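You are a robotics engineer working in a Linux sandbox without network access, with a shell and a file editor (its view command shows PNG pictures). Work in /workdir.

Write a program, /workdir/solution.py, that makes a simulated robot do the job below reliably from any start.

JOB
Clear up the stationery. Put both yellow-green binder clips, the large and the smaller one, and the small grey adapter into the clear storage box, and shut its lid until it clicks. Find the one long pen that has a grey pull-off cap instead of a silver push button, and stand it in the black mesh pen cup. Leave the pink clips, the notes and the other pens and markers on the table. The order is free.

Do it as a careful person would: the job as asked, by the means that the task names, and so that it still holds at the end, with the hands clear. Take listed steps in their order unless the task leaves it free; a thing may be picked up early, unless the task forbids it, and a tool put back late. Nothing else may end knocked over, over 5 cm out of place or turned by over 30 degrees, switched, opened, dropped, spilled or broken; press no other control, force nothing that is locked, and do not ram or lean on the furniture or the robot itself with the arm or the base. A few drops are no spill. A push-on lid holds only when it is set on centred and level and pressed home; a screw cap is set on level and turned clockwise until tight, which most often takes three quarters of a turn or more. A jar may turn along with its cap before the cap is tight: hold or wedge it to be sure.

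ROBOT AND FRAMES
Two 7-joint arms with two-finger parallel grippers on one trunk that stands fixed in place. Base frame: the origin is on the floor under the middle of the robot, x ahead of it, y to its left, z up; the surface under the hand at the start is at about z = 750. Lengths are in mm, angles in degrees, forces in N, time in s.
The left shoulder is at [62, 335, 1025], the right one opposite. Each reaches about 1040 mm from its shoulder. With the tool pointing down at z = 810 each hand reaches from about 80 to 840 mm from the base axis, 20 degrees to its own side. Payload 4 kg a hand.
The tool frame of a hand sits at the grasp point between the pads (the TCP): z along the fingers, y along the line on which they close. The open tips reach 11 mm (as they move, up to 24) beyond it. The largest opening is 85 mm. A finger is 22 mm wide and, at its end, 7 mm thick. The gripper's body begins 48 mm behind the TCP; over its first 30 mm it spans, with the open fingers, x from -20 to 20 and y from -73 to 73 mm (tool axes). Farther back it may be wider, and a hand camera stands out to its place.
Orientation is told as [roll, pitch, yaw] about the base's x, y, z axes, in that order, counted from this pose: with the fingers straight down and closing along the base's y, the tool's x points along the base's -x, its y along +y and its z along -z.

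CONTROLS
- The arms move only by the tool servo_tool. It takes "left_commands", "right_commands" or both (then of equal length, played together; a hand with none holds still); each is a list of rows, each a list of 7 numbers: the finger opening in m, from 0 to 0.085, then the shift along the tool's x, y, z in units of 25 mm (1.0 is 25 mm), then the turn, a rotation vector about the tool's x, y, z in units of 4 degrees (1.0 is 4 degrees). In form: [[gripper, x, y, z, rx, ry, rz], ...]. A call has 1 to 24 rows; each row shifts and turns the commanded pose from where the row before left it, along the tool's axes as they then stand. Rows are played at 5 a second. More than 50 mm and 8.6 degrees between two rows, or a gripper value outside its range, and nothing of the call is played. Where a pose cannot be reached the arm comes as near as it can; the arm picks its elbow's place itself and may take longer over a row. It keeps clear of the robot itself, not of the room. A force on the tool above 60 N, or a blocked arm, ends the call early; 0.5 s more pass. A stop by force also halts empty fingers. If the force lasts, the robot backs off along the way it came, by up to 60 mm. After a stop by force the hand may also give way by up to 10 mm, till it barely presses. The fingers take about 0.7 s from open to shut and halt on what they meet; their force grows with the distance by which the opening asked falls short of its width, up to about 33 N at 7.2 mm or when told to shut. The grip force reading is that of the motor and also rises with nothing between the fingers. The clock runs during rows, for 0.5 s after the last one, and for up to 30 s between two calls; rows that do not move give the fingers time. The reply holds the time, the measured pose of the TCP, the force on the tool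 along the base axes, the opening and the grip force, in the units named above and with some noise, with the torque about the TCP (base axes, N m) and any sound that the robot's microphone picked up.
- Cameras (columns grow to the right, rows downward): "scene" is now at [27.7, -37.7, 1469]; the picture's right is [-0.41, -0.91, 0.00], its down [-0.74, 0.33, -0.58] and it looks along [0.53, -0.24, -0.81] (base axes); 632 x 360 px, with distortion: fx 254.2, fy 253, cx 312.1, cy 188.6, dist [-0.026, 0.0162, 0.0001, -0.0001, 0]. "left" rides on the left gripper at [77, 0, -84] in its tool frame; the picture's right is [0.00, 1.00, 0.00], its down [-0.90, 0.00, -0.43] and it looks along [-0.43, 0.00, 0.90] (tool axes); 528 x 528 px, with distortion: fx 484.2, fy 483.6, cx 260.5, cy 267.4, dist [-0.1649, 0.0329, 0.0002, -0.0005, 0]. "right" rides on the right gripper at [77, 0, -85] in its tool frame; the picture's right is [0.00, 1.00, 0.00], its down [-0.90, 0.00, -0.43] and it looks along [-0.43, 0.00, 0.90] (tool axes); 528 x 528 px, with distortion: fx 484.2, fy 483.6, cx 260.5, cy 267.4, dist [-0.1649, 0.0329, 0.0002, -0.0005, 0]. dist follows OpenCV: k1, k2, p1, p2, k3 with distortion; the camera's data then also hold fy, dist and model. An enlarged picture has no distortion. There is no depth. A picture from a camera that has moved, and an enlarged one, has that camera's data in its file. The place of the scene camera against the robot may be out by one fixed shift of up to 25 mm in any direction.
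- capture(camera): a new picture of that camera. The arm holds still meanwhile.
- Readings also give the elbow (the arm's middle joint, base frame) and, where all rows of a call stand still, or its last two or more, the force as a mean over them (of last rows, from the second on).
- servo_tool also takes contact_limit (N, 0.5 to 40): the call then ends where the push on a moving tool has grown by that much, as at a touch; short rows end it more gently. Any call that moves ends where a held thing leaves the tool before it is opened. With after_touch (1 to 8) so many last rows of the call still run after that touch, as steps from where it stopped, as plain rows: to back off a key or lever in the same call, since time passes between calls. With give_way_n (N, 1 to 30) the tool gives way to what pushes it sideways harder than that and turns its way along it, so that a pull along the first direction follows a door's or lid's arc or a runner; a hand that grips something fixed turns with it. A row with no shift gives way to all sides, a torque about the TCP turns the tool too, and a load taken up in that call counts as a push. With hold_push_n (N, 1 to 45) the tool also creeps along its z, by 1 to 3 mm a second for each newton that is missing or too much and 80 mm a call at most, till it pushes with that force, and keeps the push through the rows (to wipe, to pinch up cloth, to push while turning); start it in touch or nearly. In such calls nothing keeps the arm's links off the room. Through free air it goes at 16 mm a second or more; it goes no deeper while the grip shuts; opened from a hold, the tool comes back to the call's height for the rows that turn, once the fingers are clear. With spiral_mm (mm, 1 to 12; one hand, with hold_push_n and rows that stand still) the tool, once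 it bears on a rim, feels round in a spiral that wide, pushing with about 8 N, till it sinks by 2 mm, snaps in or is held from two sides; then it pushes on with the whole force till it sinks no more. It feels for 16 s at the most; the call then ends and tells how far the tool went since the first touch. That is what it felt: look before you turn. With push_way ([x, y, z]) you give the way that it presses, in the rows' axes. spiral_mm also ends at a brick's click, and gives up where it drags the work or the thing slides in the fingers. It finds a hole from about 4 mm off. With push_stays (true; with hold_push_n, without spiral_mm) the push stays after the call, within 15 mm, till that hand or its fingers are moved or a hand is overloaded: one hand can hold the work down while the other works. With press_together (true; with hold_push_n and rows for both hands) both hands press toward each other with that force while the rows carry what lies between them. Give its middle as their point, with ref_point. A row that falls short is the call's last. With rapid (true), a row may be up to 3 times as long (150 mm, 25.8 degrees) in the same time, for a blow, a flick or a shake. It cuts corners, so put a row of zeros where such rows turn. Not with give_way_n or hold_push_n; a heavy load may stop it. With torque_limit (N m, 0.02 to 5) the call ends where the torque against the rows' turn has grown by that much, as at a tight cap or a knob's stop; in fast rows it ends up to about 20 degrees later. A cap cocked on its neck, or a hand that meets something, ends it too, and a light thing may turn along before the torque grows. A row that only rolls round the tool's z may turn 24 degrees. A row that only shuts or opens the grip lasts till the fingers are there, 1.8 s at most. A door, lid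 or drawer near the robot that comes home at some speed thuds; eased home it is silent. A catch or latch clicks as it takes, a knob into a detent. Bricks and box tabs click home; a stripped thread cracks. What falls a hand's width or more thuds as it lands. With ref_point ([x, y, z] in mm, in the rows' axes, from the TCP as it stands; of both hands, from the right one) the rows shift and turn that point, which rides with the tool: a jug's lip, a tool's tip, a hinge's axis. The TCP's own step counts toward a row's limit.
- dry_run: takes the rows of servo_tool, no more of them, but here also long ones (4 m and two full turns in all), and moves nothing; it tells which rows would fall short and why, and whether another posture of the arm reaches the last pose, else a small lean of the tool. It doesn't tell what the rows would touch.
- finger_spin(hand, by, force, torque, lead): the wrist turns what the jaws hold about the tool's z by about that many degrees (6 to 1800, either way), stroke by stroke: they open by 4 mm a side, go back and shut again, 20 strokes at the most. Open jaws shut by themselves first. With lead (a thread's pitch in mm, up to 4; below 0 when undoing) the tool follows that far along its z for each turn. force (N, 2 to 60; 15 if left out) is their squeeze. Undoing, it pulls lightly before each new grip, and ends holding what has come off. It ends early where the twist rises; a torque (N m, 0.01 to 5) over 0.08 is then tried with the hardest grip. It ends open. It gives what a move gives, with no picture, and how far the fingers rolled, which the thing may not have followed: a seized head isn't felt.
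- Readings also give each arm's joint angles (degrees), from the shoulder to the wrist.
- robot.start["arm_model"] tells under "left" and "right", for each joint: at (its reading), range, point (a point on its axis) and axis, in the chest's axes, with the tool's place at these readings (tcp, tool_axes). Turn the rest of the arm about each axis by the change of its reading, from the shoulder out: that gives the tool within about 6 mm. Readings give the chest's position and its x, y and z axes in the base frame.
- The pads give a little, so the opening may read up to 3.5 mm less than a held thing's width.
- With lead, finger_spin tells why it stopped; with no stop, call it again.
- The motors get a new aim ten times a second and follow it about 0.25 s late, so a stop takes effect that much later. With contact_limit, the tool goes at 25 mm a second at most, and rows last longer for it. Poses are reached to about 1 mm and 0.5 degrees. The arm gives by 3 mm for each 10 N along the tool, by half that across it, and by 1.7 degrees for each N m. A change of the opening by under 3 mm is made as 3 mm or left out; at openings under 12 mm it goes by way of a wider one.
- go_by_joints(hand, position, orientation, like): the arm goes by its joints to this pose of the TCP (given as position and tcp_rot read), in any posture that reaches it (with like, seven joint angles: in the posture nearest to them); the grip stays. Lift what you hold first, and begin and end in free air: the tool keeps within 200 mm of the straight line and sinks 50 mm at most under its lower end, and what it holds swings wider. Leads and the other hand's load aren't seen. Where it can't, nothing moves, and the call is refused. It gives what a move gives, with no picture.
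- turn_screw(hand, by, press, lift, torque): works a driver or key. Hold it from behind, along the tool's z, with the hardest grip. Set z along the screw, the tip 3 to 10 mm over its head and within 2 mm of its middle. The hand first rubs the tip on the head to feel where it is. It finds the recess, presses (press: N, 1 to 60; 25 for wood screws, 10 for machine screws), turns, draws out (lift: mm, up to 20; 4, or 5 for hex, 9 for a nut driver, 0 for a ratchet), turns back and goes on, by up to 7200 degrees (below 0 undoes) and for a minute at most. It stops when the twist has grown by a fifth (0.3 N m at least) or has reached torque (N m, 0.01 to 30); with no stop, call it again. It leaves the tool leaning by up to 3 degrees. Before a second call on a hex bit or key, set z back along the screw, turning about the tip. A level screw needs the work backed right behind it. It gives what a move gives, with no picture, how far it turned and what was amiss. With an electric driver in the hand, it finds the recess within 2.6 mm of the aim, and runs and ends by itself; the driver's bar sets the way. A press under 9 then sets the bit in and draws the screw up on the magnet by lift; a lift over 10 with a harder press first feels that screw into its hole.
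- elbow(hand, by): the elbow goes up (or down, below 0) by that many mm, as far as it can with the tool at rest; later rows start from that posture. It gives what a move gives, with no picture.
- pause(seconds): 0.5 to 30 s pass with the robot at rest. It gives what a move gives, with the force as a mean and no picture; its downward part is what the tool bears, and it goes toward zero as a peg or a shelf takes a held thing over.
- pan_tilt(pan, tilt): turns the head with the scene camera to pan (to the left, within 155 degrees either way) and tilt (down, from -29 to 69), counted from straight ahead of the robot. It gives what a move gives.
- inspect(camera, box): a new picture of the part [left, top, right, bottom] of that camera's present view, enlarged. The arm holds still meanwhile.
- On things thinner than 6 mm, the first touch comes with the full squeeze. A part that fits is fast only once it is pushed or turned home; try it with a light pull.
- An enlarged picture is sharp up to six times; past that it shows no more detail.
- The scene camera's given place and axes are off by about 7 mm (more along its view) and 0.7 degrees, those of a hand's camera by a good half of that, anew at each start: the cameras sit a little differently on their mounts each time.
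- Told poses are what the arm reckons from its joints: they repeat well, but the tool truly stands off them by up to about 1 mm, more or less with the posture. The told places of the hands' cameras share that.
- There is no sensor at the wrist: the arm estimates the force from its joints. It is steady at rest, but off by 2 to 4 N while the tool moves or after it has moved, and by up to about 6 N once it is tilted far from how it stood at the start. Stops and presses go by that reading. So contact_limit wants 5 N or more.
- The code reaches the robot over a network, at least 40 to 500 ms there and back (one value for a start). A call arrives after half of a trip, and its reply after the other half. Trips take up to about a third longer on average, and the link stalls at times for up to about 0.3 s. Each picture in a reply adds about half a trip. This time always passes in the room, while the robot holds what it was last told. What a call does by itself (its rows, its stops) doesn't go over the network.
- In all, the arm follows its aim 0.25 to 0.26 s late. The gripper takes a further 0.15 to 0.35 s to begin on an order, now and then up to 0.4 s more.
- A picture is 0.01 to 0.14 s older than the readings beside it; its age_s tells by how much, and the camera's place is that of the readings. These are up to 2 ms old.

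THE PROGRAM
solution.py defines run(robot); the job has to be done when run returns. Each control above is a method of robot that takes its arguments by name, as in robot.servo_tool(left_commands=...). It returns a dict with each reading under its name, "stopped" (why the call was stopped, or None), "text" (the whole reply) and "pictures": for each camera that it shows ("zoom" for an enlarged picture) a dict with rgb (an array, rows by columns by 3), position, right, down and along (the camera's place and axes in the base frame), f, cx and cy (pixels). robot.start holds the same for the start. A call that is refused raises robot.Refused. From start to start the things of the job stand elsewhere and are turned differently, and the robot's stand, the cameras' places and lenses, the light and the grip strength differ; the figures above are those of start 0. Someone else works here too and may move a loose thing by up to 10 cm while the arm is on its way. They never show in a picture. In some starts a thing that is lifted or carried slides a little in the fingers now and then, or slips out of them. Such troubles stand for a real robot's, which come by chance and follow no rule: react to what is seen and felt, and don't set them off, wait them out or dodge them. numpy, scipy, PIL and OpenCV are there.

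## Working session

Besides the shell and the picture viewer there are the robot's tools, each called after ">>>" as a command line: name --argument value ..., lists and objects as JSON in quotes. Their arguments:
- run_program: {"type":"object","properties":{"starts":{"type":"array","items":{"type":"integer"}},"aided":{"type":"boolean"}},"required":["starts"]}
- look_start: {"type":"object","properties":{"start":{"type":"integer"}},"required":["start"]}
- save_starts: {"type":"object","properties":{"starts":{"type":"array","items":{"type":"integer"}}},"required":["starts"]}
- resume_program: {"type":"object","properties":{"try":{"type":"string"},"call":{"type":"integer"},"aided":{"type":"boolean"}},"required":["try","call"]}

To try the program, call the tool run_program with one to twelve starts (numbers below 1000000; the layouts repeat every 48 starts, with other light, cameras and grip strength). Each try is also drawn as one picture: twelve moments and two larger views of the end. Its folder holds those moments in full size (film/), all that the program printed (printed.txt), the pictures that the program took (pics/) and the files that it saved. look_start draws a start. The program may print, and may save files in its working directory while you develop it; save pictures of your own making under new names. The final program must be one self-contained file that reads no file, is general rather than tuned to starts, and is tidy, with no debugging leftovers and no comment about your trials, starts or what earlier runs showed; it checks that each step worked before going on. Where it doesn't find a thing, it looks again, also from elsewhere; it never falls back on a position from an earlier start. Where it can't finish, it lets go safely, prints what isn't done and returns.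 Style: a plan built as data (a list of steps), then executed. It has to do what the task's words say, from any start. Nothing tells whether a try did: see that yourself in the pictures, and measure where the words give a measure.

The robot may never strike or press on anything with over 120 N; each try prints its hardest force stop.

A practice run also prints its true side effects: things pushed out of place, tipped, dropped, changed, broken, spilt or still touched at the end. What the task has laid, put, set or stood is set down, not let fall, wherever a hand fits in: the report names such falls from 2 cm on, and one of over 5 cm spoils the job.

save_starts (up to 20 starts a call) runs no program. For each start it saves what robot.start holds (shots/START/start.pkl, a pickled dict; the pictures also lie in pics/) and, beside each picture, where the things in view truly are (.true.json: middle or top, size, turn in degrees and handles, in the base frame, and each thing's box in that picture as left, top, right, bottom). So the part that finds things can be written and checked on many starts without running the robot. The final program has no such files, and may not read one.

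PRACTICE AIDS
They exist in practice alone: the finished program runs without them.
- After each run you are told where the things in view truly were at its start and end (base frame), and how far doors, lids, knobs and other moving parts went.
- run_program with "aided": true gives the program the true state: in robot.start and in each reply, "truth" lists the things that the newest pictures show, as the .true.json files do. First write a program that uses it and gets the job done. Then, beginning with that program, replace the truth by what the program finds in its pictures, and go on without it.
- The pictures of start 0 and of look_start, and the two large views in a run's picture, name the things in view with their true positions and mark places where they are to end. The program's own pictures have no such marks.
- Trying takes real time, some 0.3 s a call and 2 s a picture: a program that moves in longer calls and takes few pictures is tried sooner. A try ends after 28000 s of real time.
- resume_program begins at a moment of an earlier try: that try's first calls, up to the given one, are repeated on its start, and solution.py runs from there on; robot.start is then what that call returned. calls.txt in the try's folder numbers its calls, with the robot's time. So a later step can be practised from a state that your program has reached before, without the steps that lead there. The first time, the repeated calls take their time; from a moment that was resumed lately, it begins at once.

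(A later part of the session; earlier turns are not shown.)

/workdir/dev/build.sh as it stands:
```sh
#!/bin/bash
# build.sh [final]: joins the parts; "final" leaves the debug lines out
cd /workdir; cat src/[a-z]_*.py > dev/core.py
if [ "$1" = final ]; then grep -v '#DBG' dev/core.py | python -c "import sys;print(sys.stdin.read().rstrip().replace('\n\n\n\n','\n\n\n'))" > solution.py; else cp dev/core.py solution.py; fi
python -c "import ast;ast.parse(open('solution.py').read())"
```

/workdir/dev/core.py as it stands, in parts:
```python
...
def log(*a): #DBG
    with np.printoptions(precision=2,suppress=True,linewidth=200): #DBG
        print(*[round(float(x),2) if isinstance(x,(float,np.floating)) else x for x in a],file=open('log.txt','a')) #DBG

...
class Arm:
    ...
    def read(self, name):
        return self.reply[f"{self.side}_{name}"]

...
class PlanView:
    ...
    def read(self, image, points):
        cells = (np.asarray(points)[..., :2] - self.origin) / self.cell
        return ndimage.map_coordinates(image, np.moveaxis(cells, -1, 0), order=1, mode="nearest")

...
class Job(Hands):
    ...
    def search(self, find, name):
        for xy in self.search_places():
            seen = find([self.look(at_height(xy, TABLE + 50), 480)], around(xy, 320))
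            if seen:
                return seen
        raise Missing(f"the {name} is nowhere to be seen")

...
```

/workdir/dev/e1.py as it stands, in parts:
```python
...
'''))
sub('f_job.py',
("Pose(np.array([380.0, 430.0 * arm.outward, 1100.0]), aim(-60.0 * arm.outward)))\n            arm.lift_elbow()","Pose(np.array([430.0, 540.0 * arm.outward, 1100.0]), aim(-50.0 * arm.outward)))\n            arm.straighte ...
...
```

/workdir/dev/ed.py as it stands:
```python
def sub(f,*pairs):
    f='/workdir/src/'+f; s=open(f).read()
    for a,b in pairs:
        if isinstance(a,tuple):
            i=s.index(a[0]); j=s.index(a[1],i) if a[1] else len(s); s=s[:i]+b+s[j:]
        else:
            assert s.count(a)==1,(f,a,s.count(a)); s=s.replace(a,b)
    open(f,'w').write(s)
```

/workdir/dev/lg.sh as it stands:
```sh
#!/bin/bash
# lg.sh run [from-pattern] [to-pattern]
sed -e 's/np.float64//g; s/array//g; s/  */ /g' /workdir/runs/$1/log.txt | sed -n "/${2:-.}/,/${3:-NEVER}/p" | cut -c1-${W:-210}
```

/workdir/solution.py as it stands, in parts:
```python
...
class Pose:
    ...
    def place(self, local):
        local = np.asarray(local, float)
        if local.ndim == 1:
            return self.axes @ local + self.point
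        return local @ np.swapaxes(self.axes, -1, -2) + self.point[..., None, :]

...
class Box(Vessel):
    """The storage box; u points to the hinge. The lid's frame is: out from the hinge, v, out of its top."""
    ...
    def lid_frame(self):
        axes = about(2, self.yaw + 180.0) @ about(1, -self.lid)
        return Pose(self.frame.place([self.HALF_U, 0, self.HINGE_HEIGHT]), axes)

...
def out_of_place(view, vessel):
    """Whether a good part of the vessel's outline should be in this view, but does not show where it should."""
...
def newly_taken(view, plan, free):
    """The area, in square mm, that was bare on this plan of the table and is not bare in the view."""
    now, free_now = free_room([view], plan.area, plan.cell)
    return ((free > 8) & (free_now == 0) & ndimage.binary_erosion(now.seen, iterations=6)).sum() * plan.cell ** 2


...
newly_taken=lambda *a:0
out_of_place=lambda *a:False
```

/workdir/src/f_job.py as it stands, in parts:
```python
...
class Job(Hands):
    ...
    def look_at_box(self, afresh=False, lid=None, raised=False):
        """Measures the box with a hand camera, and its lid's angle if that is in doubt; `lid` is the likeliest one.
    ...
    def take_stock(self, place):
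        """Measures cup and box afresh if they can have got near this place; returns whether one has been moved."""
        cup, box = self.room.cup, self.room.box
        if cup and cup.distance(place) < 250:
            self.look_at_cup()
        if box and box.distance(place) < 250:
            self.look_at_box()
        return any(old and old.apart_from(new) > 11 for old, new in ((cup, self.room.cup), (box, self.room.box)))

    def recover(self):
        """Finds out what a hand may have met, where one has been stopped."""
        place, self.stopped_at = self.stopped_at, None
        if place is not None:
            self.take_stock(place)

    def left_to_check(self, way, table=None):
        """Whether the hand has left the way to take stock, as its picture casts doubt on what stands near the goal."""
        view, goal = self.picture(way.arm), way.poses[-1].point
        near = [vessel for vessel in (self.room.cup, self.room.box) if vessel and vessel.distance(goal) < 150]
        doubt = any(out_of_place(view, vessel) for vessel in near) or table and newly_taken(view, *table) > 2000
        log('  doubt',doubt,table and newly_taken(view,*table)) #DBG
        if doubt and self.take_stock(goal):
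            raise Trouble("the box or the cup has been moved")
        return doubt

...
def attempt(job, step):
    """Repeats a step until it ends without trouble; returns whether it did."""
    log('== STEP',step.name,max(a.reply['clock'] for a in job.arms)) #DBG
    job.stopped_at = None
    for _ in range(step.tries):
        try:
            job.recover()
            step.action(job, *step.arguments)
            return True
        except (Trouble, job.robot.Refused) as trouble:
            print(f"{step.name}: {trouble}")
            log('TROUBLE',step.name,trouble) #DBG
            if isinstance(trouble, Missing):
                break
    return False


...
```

>>> run_program --starts '[144,34]' --aided true

```text
start 144: the program ran to its end; ended at 331 s after 201 calls; force stops 0; side effects: pen cup was pushed out of place; picture: runs/032_start144/film.png
truly, at the start (base frame, mm): large binder clip middle [332.0, -43.0, 754.0], turned 98.0 degrees; storage box middle [717.0, -109.0, 798.0], turned 41.0 degrees; medium binder clip middle [421.0, -16.0, 753.0], turned -85.0 degrees; adapter middle [294.0, -317.0, 756.0], turned -141.0 degrees; storage box lid middle [826.0, -14.0, 827.0], turned to 182.3 degrees (shut 0.0, open 182.0); capped pen middle [420.0, -185.0, 755.0], turned 0.0 degrees; pen cup middle [317.0, 80.0, 799.0], turned -150.0 degrees; black pen button middle [572.0, 128.0, 756.0], slid to -0.0 (shut 0.0, open 7.0); medium green clip jaw middle [421.0, -17.0, 756.0], turned to -0.0 degrees (shut 0.0, open 36.0); memo note middle [607.0, 143.0, 750.0], its own corners [[588.0, 93.0, 750.0], [658.0, 124.0, 750.0], [627.0, 193.0, 750.0], [557.0, 163.0, 750.0]], 100% lying open; upper medium green clip handle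 middle [423.0, -40.0, 754.0], turned to -0.0 degrees (shut 0.0, open 163.0); memo note middle [596.0, 245.0, 750.0], its own corners [[628.0, 202.0, 750.0], [640.0, 277.0, 750.0], [564.0, 289.0, 750.0], [553.0, 214.0, 750.0]], 100% lying open; upper large green clip handle middle [327.0, -13.0, 754.0], turned to -0.0 degrees (shut 0.0, open 162.0); lower medium green clip handle middle [423.0, -40.0, 751.0], turned to -0.0 degrees (shut 0.0, open 163.0); gel pen middle [638.0, 158.0, 755.0], turned 113.0 degrees; pen cap middle [421.0, -129.0, 755.0], turned 0.0 degrees
truly, at the end (base frame, mm): storage box middle [717.0, -111.0, 798.0], turned 41.0 degrees; adapter middle [727.0, -58.0, 759.0], turned -157.0 degrees; storage box lid middle [715.0, -113.0, 855.0], turned to -0.0 degrees (shut 0.0, open 182.0); capped pen middle [365.0, 36.0, 819.0], turned -154.0 degrees; pen cup middle [364.0, 35.0, 799.0], turned -157.0 degrees; phone middle [590.0, -382.0, 754.0], turned 84.0 degrees; black pen refill middle [610.0, 331.0, 753.0], slid to -0.0 (shut 0.0, open 7.0)
truly, parts that move: storage box lid turns from 0 (shut) to 182 (open) degrees: 182.3 at the start, -0 to 182.3 on the way, -0 at the end; black pen button slides from 0 (shut) to 7 (open) mm: -0 at the start, -0 to -0 on the way, -0 at the end; medium green clip jaw turns from 0 (shut) to 36 (open) degrees: -0 at the start, -0 to -0 on the way, -0 at the end; upper medium green clip handle turns from 0 (shut) to 163 (open) degrees: -0 at the start, -0 to -0 on the way, -0 at the end; upper large green clip handle turns from 0 (shut) to 162 (open) degrees: -0 at the start, -0 to -0 on the way, -0 at the end; lower medium green clip handle turns from 0 (shut) to 163 (open) degrees: -0 at the start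, -0 to -0 on the way, -0 at the end; large green clip jaw turns from 0 (shut) to 36 (open) degrees: -0 at the start, -0 to -0 on the way, -0 at the end; black pen refill slides from 0 (shut) to 7 (open) mm: -0 at the start, -0 to -0 on the way, -0 at the end
put the other yellow-green clip into the box: the hand met something 49 mm above its goal
Done.

start 34: the program ran to its end; ended at 307 s after 172 calls; force stops 0; side effects: none; picture: runs/032_start34/film.png
truly, at the start (base frame, mm): large binder clip middle [427.0, 148.0, 754.0], turned 66.0 degrees; storage box middle [828.0, -220.0, 798.0], turned -42.0 degrees; medium binder clip middle [567.0, -213.0, 753.0], turned 105.0 degrees; adapter middle [476.0, -189.0, 756.0], turned -87.0 degrees; storage box lid middle [935.0, -318.0, 827.0], turned to 182.3 degrees (shut 0.0, open 182.0); capped pen middle [520.0, -235.0, 755.0], turned 0.0 degrees; pen cup middle [512.0, 127.0, 799.0], turned 12.0 degrees
truly, at the end (base frame, mm): storage box middle [830.0, -217.0, 798.0], turned -41.0 degrees; adapter middle [846.0, -158.0, 759.0], turned -41.0 degrees; storage box lid middle [829.0, -216.0, 855.0], turned to -0.0 degrees (shut 0.0, open 182.0); capped pen middle [500.0, 133.0, 819.0], turned -47.0 degrees; pen cup middle [503.0, 131.0, 799.0], turned 7.0 degrees; phone middle [690.0, -432.0, 754.0], turned 84.0 degrees
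truly, parts that move: storage box lid turns from 0 (shut) to 182 (open) degrees: 182.3 at the start, -0 to 182.3 on the way, -0 at the end; medium green clip jaw turns from 0 (shut) to 36 (open) degrees: -0 at the start, -0 to -0 on the way, -0 at the end; large green clip jaw turns from 0 (shut) to 36 (open) degrees: -0 at the start, -0 to -0 on the way, -0 at the end; black pen button slides from 0 (shut) to 7 (open) mm: -0 at the start, -0 to -0 on the way, -0 at the end; upper large green clip handle turns from 0 (shut) to 162 (open) degrees: -0 at the start, -0 to -0 on the way, -0 at the end; lower large green clip handle turns from 0 (shut) to 162 (open) degrees: -0 at the start, -0 to -0 on the way, -0 at the end; upper medium green clip handle turns from 0 (shut) to 163 (open) degrees: -0 at the start, -0 to -0 on the way, -0 at the end; lower medium green clip handle turns from 0 (shut) to 163 (open) degrees: -0 at the start, -0 to -0 on the way, 0 at the end
Done.
```

```bash
cd /workdir && W=230 dev/lg.sh 031_start144 "stand the capped" | grep -v "^camera\|out of view\|doubt" | head -60
```

```text
== STEP stand the capped pen in the cup 252.2
see capped pen [(([ 417.5, -175. ]), 90, 11, 0.97)]
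 TRUTH storage box lid [ 716. -114. 855. -0. 0.]
see capped pen [(([ 421.3, -180.6]), 90, 11, 0.98)]
approach left [ 421.3 -124.3 776.92] [-90. 30. -90.] cost 11.19 open 28.0 t 261.4
see capped pen [(([ 421.9, -179.8]), 90, 11, 0.93)]
corrected [0.6 0.8] 0.0
lowered None [0.5 0.5 0.18] [-1.2, 0.4, 1.0] w 28.3
grip 12.7 of 12 19.8 [-1.1, 0.4, 1.2]
STOP left stopped in row 2 (left hand): the held thing left the tool; the commanded pose is now the [0.3 0.9 0.32] [0.4, -0.8, -0.1] 0.0
TROUBLE stand the capped pen in the cup the thing slipped out of the fingers
 TRUTH capped pen [ 432. -106. 755. -177. 90.]
cup [0.32 0.96 0. 0. 0.91 0.95] [363.85 36.67]
box merit 1.94 share 0.85 [ 714.5 -109.83] 41.11 0.0 -1.2 next 0.0
box Box(xy=([ 714.5 , -109.83]), yaw=(41.11376914652661), lid=0.0, rise=0.0)
see capped pen [(([432.44, -99.8 ]), 92, 11, 0.94)]
approach left [430.45 -47.92 775.92] [-87.8 7.5 -87.8] cost 33.13 open 28.0 t 286.6
 in place? Cup 0.81 3.38
see capped pen [(([433.3 , -99.42]), 93, 11, 0.03)]
corrected [0.86 0.38] 0.4
lowered None [ 0.96 -0.14 0.78] [0.1, 0.8, -0.1] w 28.3
grip 12.7 of 12 19.6 [-0.2, -0.8, 0.3]
HEARD thud, thud 302.1
STOP left stopped in row 2 (left hand): the held thing left the tool; the commanded pose is now the [0.2 0.88 1.22] [-0.8, 0.5, 0.0] 0.0
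TROUBLE stand the capped pen in the cup the thing slipped out of the fingers
 TRUTH capped pen [441. -81. 755. 6. 90.]
cup [0.78 0.69 0.4 0.28 0.27 0.7 ] [364.32 35.56]
box merit 1.97 share 0.87 [ 714.25 -110.01] 41.59 0.0 -1.16 next 0.0
box Box(xy=([ 714.25, -110.01]), yaw=(41.590615367848756), lid=0.0, rise=0.0)
see capped pen [(([441.22, -75.2 ]), 96, 11, 0.93), (([440.58, -74.33]), 96, 11, 0.59)]
approach right [ 446.9 -128.19 776.33] [96.12 37.5 96.12] cost 42.11 open 26.0 t 256.9
see capped pen [(([439.9 , -78.31]), 96, 11, 0.97)]
corrected [-1.32 -3.1 ] 0.22
lowered None [ 0.32 -0.43 -0.53] [2.4, 1.1, 1.7] w 26.0
grip 9.9 of 10 19.6 [1.1, 1.4, 2.9]
 TRUTH capped pen [454. 22. 974. -53. 128.] in tool [27.99 0.56 47.7 ] model [29.29 -0.21 49.37]
cup [0.8 0.74 0. 0. 0.38 0.83] [361.3 35.47]
approach right [364.62 15.41 878.29] [-80. 52.5 100. ] cost 5.12 open 10.9 t 337.6
 TRUTH capped pen [361. 36. 949. 169. 180.] in tool [26.75 0.34 48.09] model [29.29 -0.21 49.37]
 TRUTH capped pen [362. 35. 846. 169. 180.] in tool [27.81 -0.24 47.97] model [29.29 -0.21 49.37]
 in place? Cup 0.6 9.41
lowered None [-0.02 0.29 2.41] [2.7, 0.3, 6.1] w 9.9
 TRUTH capped pen [362. 36. 830. 169. 180.]
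see capped pen [(([379.83, 45.06]), 184, 11, 0.1)]
== STEP take the hands clear 358.8
```

```bash
cd /workdir && grep -l "slipped" runs/*/printed.txt | tr '\n' ' '; echo; ls -d runs/*_start* | wc -l; for r in 028_start149 028_start151; do ls runs/$r/pics/*left.png | xargs -n1 basename | tr '\n' ' '; echo; done
```

```text
runs/013_start63/printed.txt runs/014_start72/printed.txt runs/016_start104/printed.txt runs/017_start106/printed.txt runs/017_start107/printed.txt runs/017_start108/printed.txt runs/017_start109/printed.txt runs/017_start110/printed.txt runs/018_start111/printed.txt runs/018_start112/printed.txt runs/018_start113/printed.txt runs/018_start114/printed.txt runs/018_start115/printed.txt runs/024_start44/printed.txt runs/028_start149/printed.txt runs/028_start151/printed.txt runs/031_start144/printed.txt 
135
000_left.png 017_left.png 021_left.png 025_left.png 144_left.png 158_left.png 164_left.png 175_left.png 181_left.png 189_left.png 
000_left.png 019_left.png 024_left.png 028_left.png 156_left.png 162_left.png 170_left.png 181_left.png 187_left.png 195_left.png 
```

```bash
cd /workdir && python3 - <<'EOF'
import glob,re,os
rows=[]
for f in sorted(glob.glob('runs/*/log.txt')):
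    r=f.split('/')[1]
    if r[:3] in('017','018') or int(r[:3])<10: continue
    s=open(f).read(); i=s.find('== STEP stand the capped'); 
    if i<0: continue
    others=re.findall(r'grip ([\d.]+) of (\d+) ([\d.]+)',s[:i]); s=s[i:]
    for m in re.finditer(r'approach (\w+) \[[^\]]*\] \[([^\]]*)\] cost[^\n]*\n(?:(?!approach).*\n)*?lowered \w+ \[([^\]]*)\].*\ngrip ([\d.]+) of (\d+) ([\d.]+).*\n((?:.*\n){0,2})',s):
        slip='left the tool' in m[7]
        rows.append((float(m[6]),r,m[1],round(float(m[2].split()[1])),m[3].split(),m[4],m[5],[o[2] for o in others],'SLIP '+re.search(r'row \d+',m[7])[0] if slip else ''))
rows.sort()
print(len(rows))
for x in rows:
    if x[-1] or x[0]<24: print(*x)
import numpy as np
print(np.percentile([x[0] for x in rows],[0,10,25,50,75,100]))
EOF
grep -n "" runs/031_start144/calls.txt | awk '$2>258 && $2<305' | tr '\n' ';'
```

```text
84
15.0 013_start65 left 14 ['-0.22', '-0.14', '0.79'] 0.0 12 ['25.0', '24.6', '24.9'] 
19.6 031_start144 left 8 ['0.96', '-0.14', '0.78'] 12.7 12 ['19.6', '19.4', '19.8'] SLIP row 2
19.6 031_start144 right 38 ['0.32', '-0.43', '-0.53'] 9.9 10 ['19.6', '19.4', '19.8'] 
19.7 029_start144 left 38 ['-0.2', '-0.09', '0.27'] 12.7 12 ['19.6', '19.8', '19.8'] 
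19.8 031_start144 left 30 ['0.5', '0.5', '0.18'] 12.7 12 ['19.6', '19.4', '19.8'] SLIP row 2
19.8 032_start144 left 38 ['0.4', '-0.49', '-0.13'] 12.7 12 ['19.6', '20.2', '20.3'] 
21.8 013_start60 left 38 ['0.8', '-0.69', '-0.53'] 12.7 12 ['22.0', '21.5', '21.9'] 
21.8 016_start103 left 38 ['-0.5', '-0.09', '0.37'] 12.7 12 ['21.9', '21.2', '22.4'] 
22.2 012_start3 right 38 ['-0.4', '0.29', '-0.73'] 10.0 10 ['21.7', '21.8', '21.6'] 
22.7 014_start75 left 38 ['0.1', '0.31', '0.67'] 10.5 12 ['23.3', '22.5', '23.1'] 
22.8 014_start74 left 38 ['-0.2', '0.01', '0.97'] 10.5 12 ['22.2', '22.9', '22.5'] 
23.0 013_start66 left 38 ['0.', '-0.29', '0.87'] 10.4 12 ['23.6', '23.6', '23.5'] 
23.0 014_start77 left 38 ['0.7', '0.21', '-0.33'] 12.8 12 ['23.0', '22.4', '23.0'] 
23.2 012_start6 left 38 ['-0.1', '-0.19', '-0.13'] 10.8 12 ['22.3', '22.3', '22.9'] 
23.4 019_start124 right 38 ['0.4', '0.49', '-0.13'] 9.9 10 ['23.9', '23.8', '24.0'] 
23.6 019_start120 left 38 ['-0.2', '-0.19', '-0.03'] 12.8 12 ['24.3', '23.8', '23.6'] 
23.6 029_start7 left 38 ['-0.8', '-0.39', '-0.13'] 12.8 12 ['24.3', '24.0', '23.7'] 
23.7 019_start125 left 38 ['0.16', '-1.01', '0.07'] 12.7 12 ['23.6', '23.7', '24.1'] 
23.9 012_start7 left 38 ['0.4', '0.01', '0.27'] 12.8 12 ['23.6', '23.5', '23.9'] 
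28.8 016_start104 left 38 ['0.', '1.11', '0.67'] 12.9 12 ['29.1', '28.6', '28.8'] SLIP row 1
30.9 013_start63 left 38 ['1.29', '-0.7', '0.57'] 12.7 12 ['31.3', '31.2', '31.2'] SLIP row 4
31.2 013_start63 left 45 ['0.53', '-0.42', '0.18'] 10.8 12 ['31.3', '31.2', '31.2'] SLIP row 4
42.7 014_start72 left 38 ['-0.6', '0.11', '0.27'] 10.4 12 ['42.8', '42.8', '42.9'] SLIP row 2
[15.    22.35  24.975 29.9   40.    44.7  ]
147:147 261.4 s servo_tool;148:148 261.5 s capture;149:149 262.1 s dry_run;150:150 264.9 s servo_tool;151:151 267.0 s servo_tool;152:152 267.1 s capture;153:153 270.1 s servo_tool;154:154 270.2 s capture;155:155 271.5 s servo_tool;156:156 273.4 s servo_tool;157:157 275.0 s servo_tool;158:158 276.4 s servo_tool;159:159 277.6 s servo_tool;160:160 277.7 s dry_run;161:161 280.1 s servo_tool;162:162 280.3 s capture;163:163 280.6 s dry_run;164:164 283.2 s servo_tool;165:165 283.3 s capture;166:166 284.0 s dry_run;167:167 286.6 s servo_tool;168:168 286.7 s capture;169:169 287.2 s dry_run;170:170 290.0 s servo_tool;171:171 291.6 s servo_tool;172:172 291.7 s capture;173:173 294.7 s servo_tool;174:174 294.8 s capture;175:175 296.1 s servo_tool;176:176 297.8 s servo_tool;177:177 299.4 s servo_tool;178:178 300.8 s servo_tool;179:179 302.1 s servo_tool;180:180 302.2 s dry_run;181:181 304.8 s servo_tool;182:182 304.9 s capture;
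```

```bash
cd /workdir/dev && cat > e2.py <<'EOF'
from ed import sub
sub('f_job.py',
 ('''        doubt = any(out_of_place(view, vessel) for vessel in near) or table and newly_taken(view, *table) > 2000
''','''        crowded = table is not None and newly_taken(view, *table) > 2000
        doubt = crowded or any(out_of_place(view, vessel) for vessel in near)
'''),
 ('''    job.stopped_at = None
    for _ in range(step.tries):
        try:
            job.recover()
''','''    for failures in range(step.tries):
        try:
            if failures:
                job.recover()
'''),
 ('''        self.look_at_box()
        self.box_home = self.box_home or self.room.box
''','''        self.take_stock(self.room.box.lid_frame.place([Box.HALF_U, 0, 0]))
        self.box_home = self.box_home or self.room.box
'''),
 ('''        """Finds out what a hand may have met, where one has been stopped."""''',
  '''        """Looks what stands where a hand has last been stopped."""'''),
)
EOF
python3 e2.py && cd .. && dev/build.sh final && python3 dev/tidy.py; cp solution.py dev/final_v3.py; diff dev/final_v2.py solution.py | grep '^>' | cut -c3-
```

```text
lines 1742 long [] dbg []
unused []
headers [True, True, True, True, True, True, True, True] comments []
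class Vessel(Placed):
    """The box or the cup: convex solids, the body first, which show by their SHADE (weights of the log colours)."""

    def apart_from(self, other):
        """How far the rim lies from that of the other one, where it lies farthest."""
        return length(self.solids()[0] - other.solids()[0]).max()


class Box(Vessel):
    SHADE = (0.0, 0.0, 1.0)
class Cup(Vessel):
    SHADE = (-0.4, -0.4, -0.2)
        self.area, self.origin, self.cell = area, np.array([area[0][0], area[1][0]]), cell
                                       [*start, guess.yaw, rise], Box.SHADE, (8, 5, 3, 2))
    fits = [fit_silhouette(views, lambda xy: Cup(xy).solids(), xy, Cup.SHADE, (24, 14, 8, 4, 2)) for xy in guesses]
def out_of_place(view, vessel):
    """Whether a good part of the vessel's outline should be in this view, but does not show where it should."""
    corners, (weights, _) = np.vstack(vessel.solids()), silhouette(view, vessel.solids(), 5.0)
    if (view.margin(view.project(weights @ corners)) > 25).sum() < 40:
        return False
    xy, share = fit_silhouette([view], lambda xy: replace(vessel, xy=xy).solids(), vessel.xy, vessel.SHADE,
                               (24, 12, 6, 3))
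    return share < 0.5 or length(xy - vessel.xy) > 11


def newly_taken(view, plan, free):
    """The area, in square mm, that was bare on this plan of the table and is not bare in the view."""
    now, free_now = free_room([view], plan.area, plan.cell)
    return ((free > 8) & (free_now == 0) & ndimage.binary_erosion(now.seen, iterations=6)).sum() * plan.cell ** 2


        self.dropped_at, self.stopped_at = None, None
        if stop:
            self.stopped_at = arm.pose.point
    def hover(self, way):
        """Goes to the way's first pose."""
        self.back_out(way.arm)
        way.arm.opening = 0.0 if way.arm.load else way.opening
        self.go(way.arm, way.poses[0])
    def take_stock(self, place):
        """Measures cup and box afresh if they can have got near this place; returns whether one has been moved."""
        cup, box = self.room.cup, self.room.box
        if cup and cup.distance(place) < 250:
            self.look_at_cup()
        if box and box.distance(place) < 250:
            self.look_at_box()
        return any(old and old.apart_from(new) > 11 for old, new in ((cup, self.room.cup), (box, self.room.box)))

    def recover(self):
        """Looks what stands where a hand has last been stopped."""
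        place, self.stopped_at = self.stopped_at, None
        if place is not None:
            self.take_stock(place)

    def left_to_check(self, way, table=None):
        """Whether the hand has left the way to take stock, as its picture casts doubt on what stands near the goal."""
        view, goal = self.picture(way.arm), way.poses[-1].point
        near = [vessel for vessel in (self.room.cup, self.room.box) if vessel and vessel.distance(goal) < 150]
        crowded = table is not None and newly_taken(view, *table) > 2000
        doubt = crowded or any(out_of_place(view, vessel) for vessel in near)
        if doubt and self.take_stock(goal):
            raise Trouble("the box or the cup has been moved")
        return doubt

    def approach(self, way, table=None):
        """Goes along the way as far as its last pose but one; `table` is how the table round the goal has looked."""
        self.hover(way)
        if self.left_to_check(way, table):
            self.hover(way)
        way.arm.way_out = way.poses[-2::-1]
        self.move_freely(way.arm, way.poses[1:-1], **FEELING)

        self.approach(way, self.table)
            self.approach(way, self.table)
        way = self.plan_delivery(kind)
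        self.take_stock(self.room.box.lid_frame.place([Box.HALF_U, 0, 0]))
        if self.left_to_check(way):
            self.approach(way)
    for failures in range(step.tries):
            if failures:
                job.recover()
```

```bash
cd /workdir && cmp solution.py dev/final_v3.py && wc -l solution.py && python3 -c "import ast;ast.parse(open('solution.py').read())" && ls runs | tail -5
```

```text
1742 solution.py
030_start34
031_start1
031_start144
032_start144
032_start34
```

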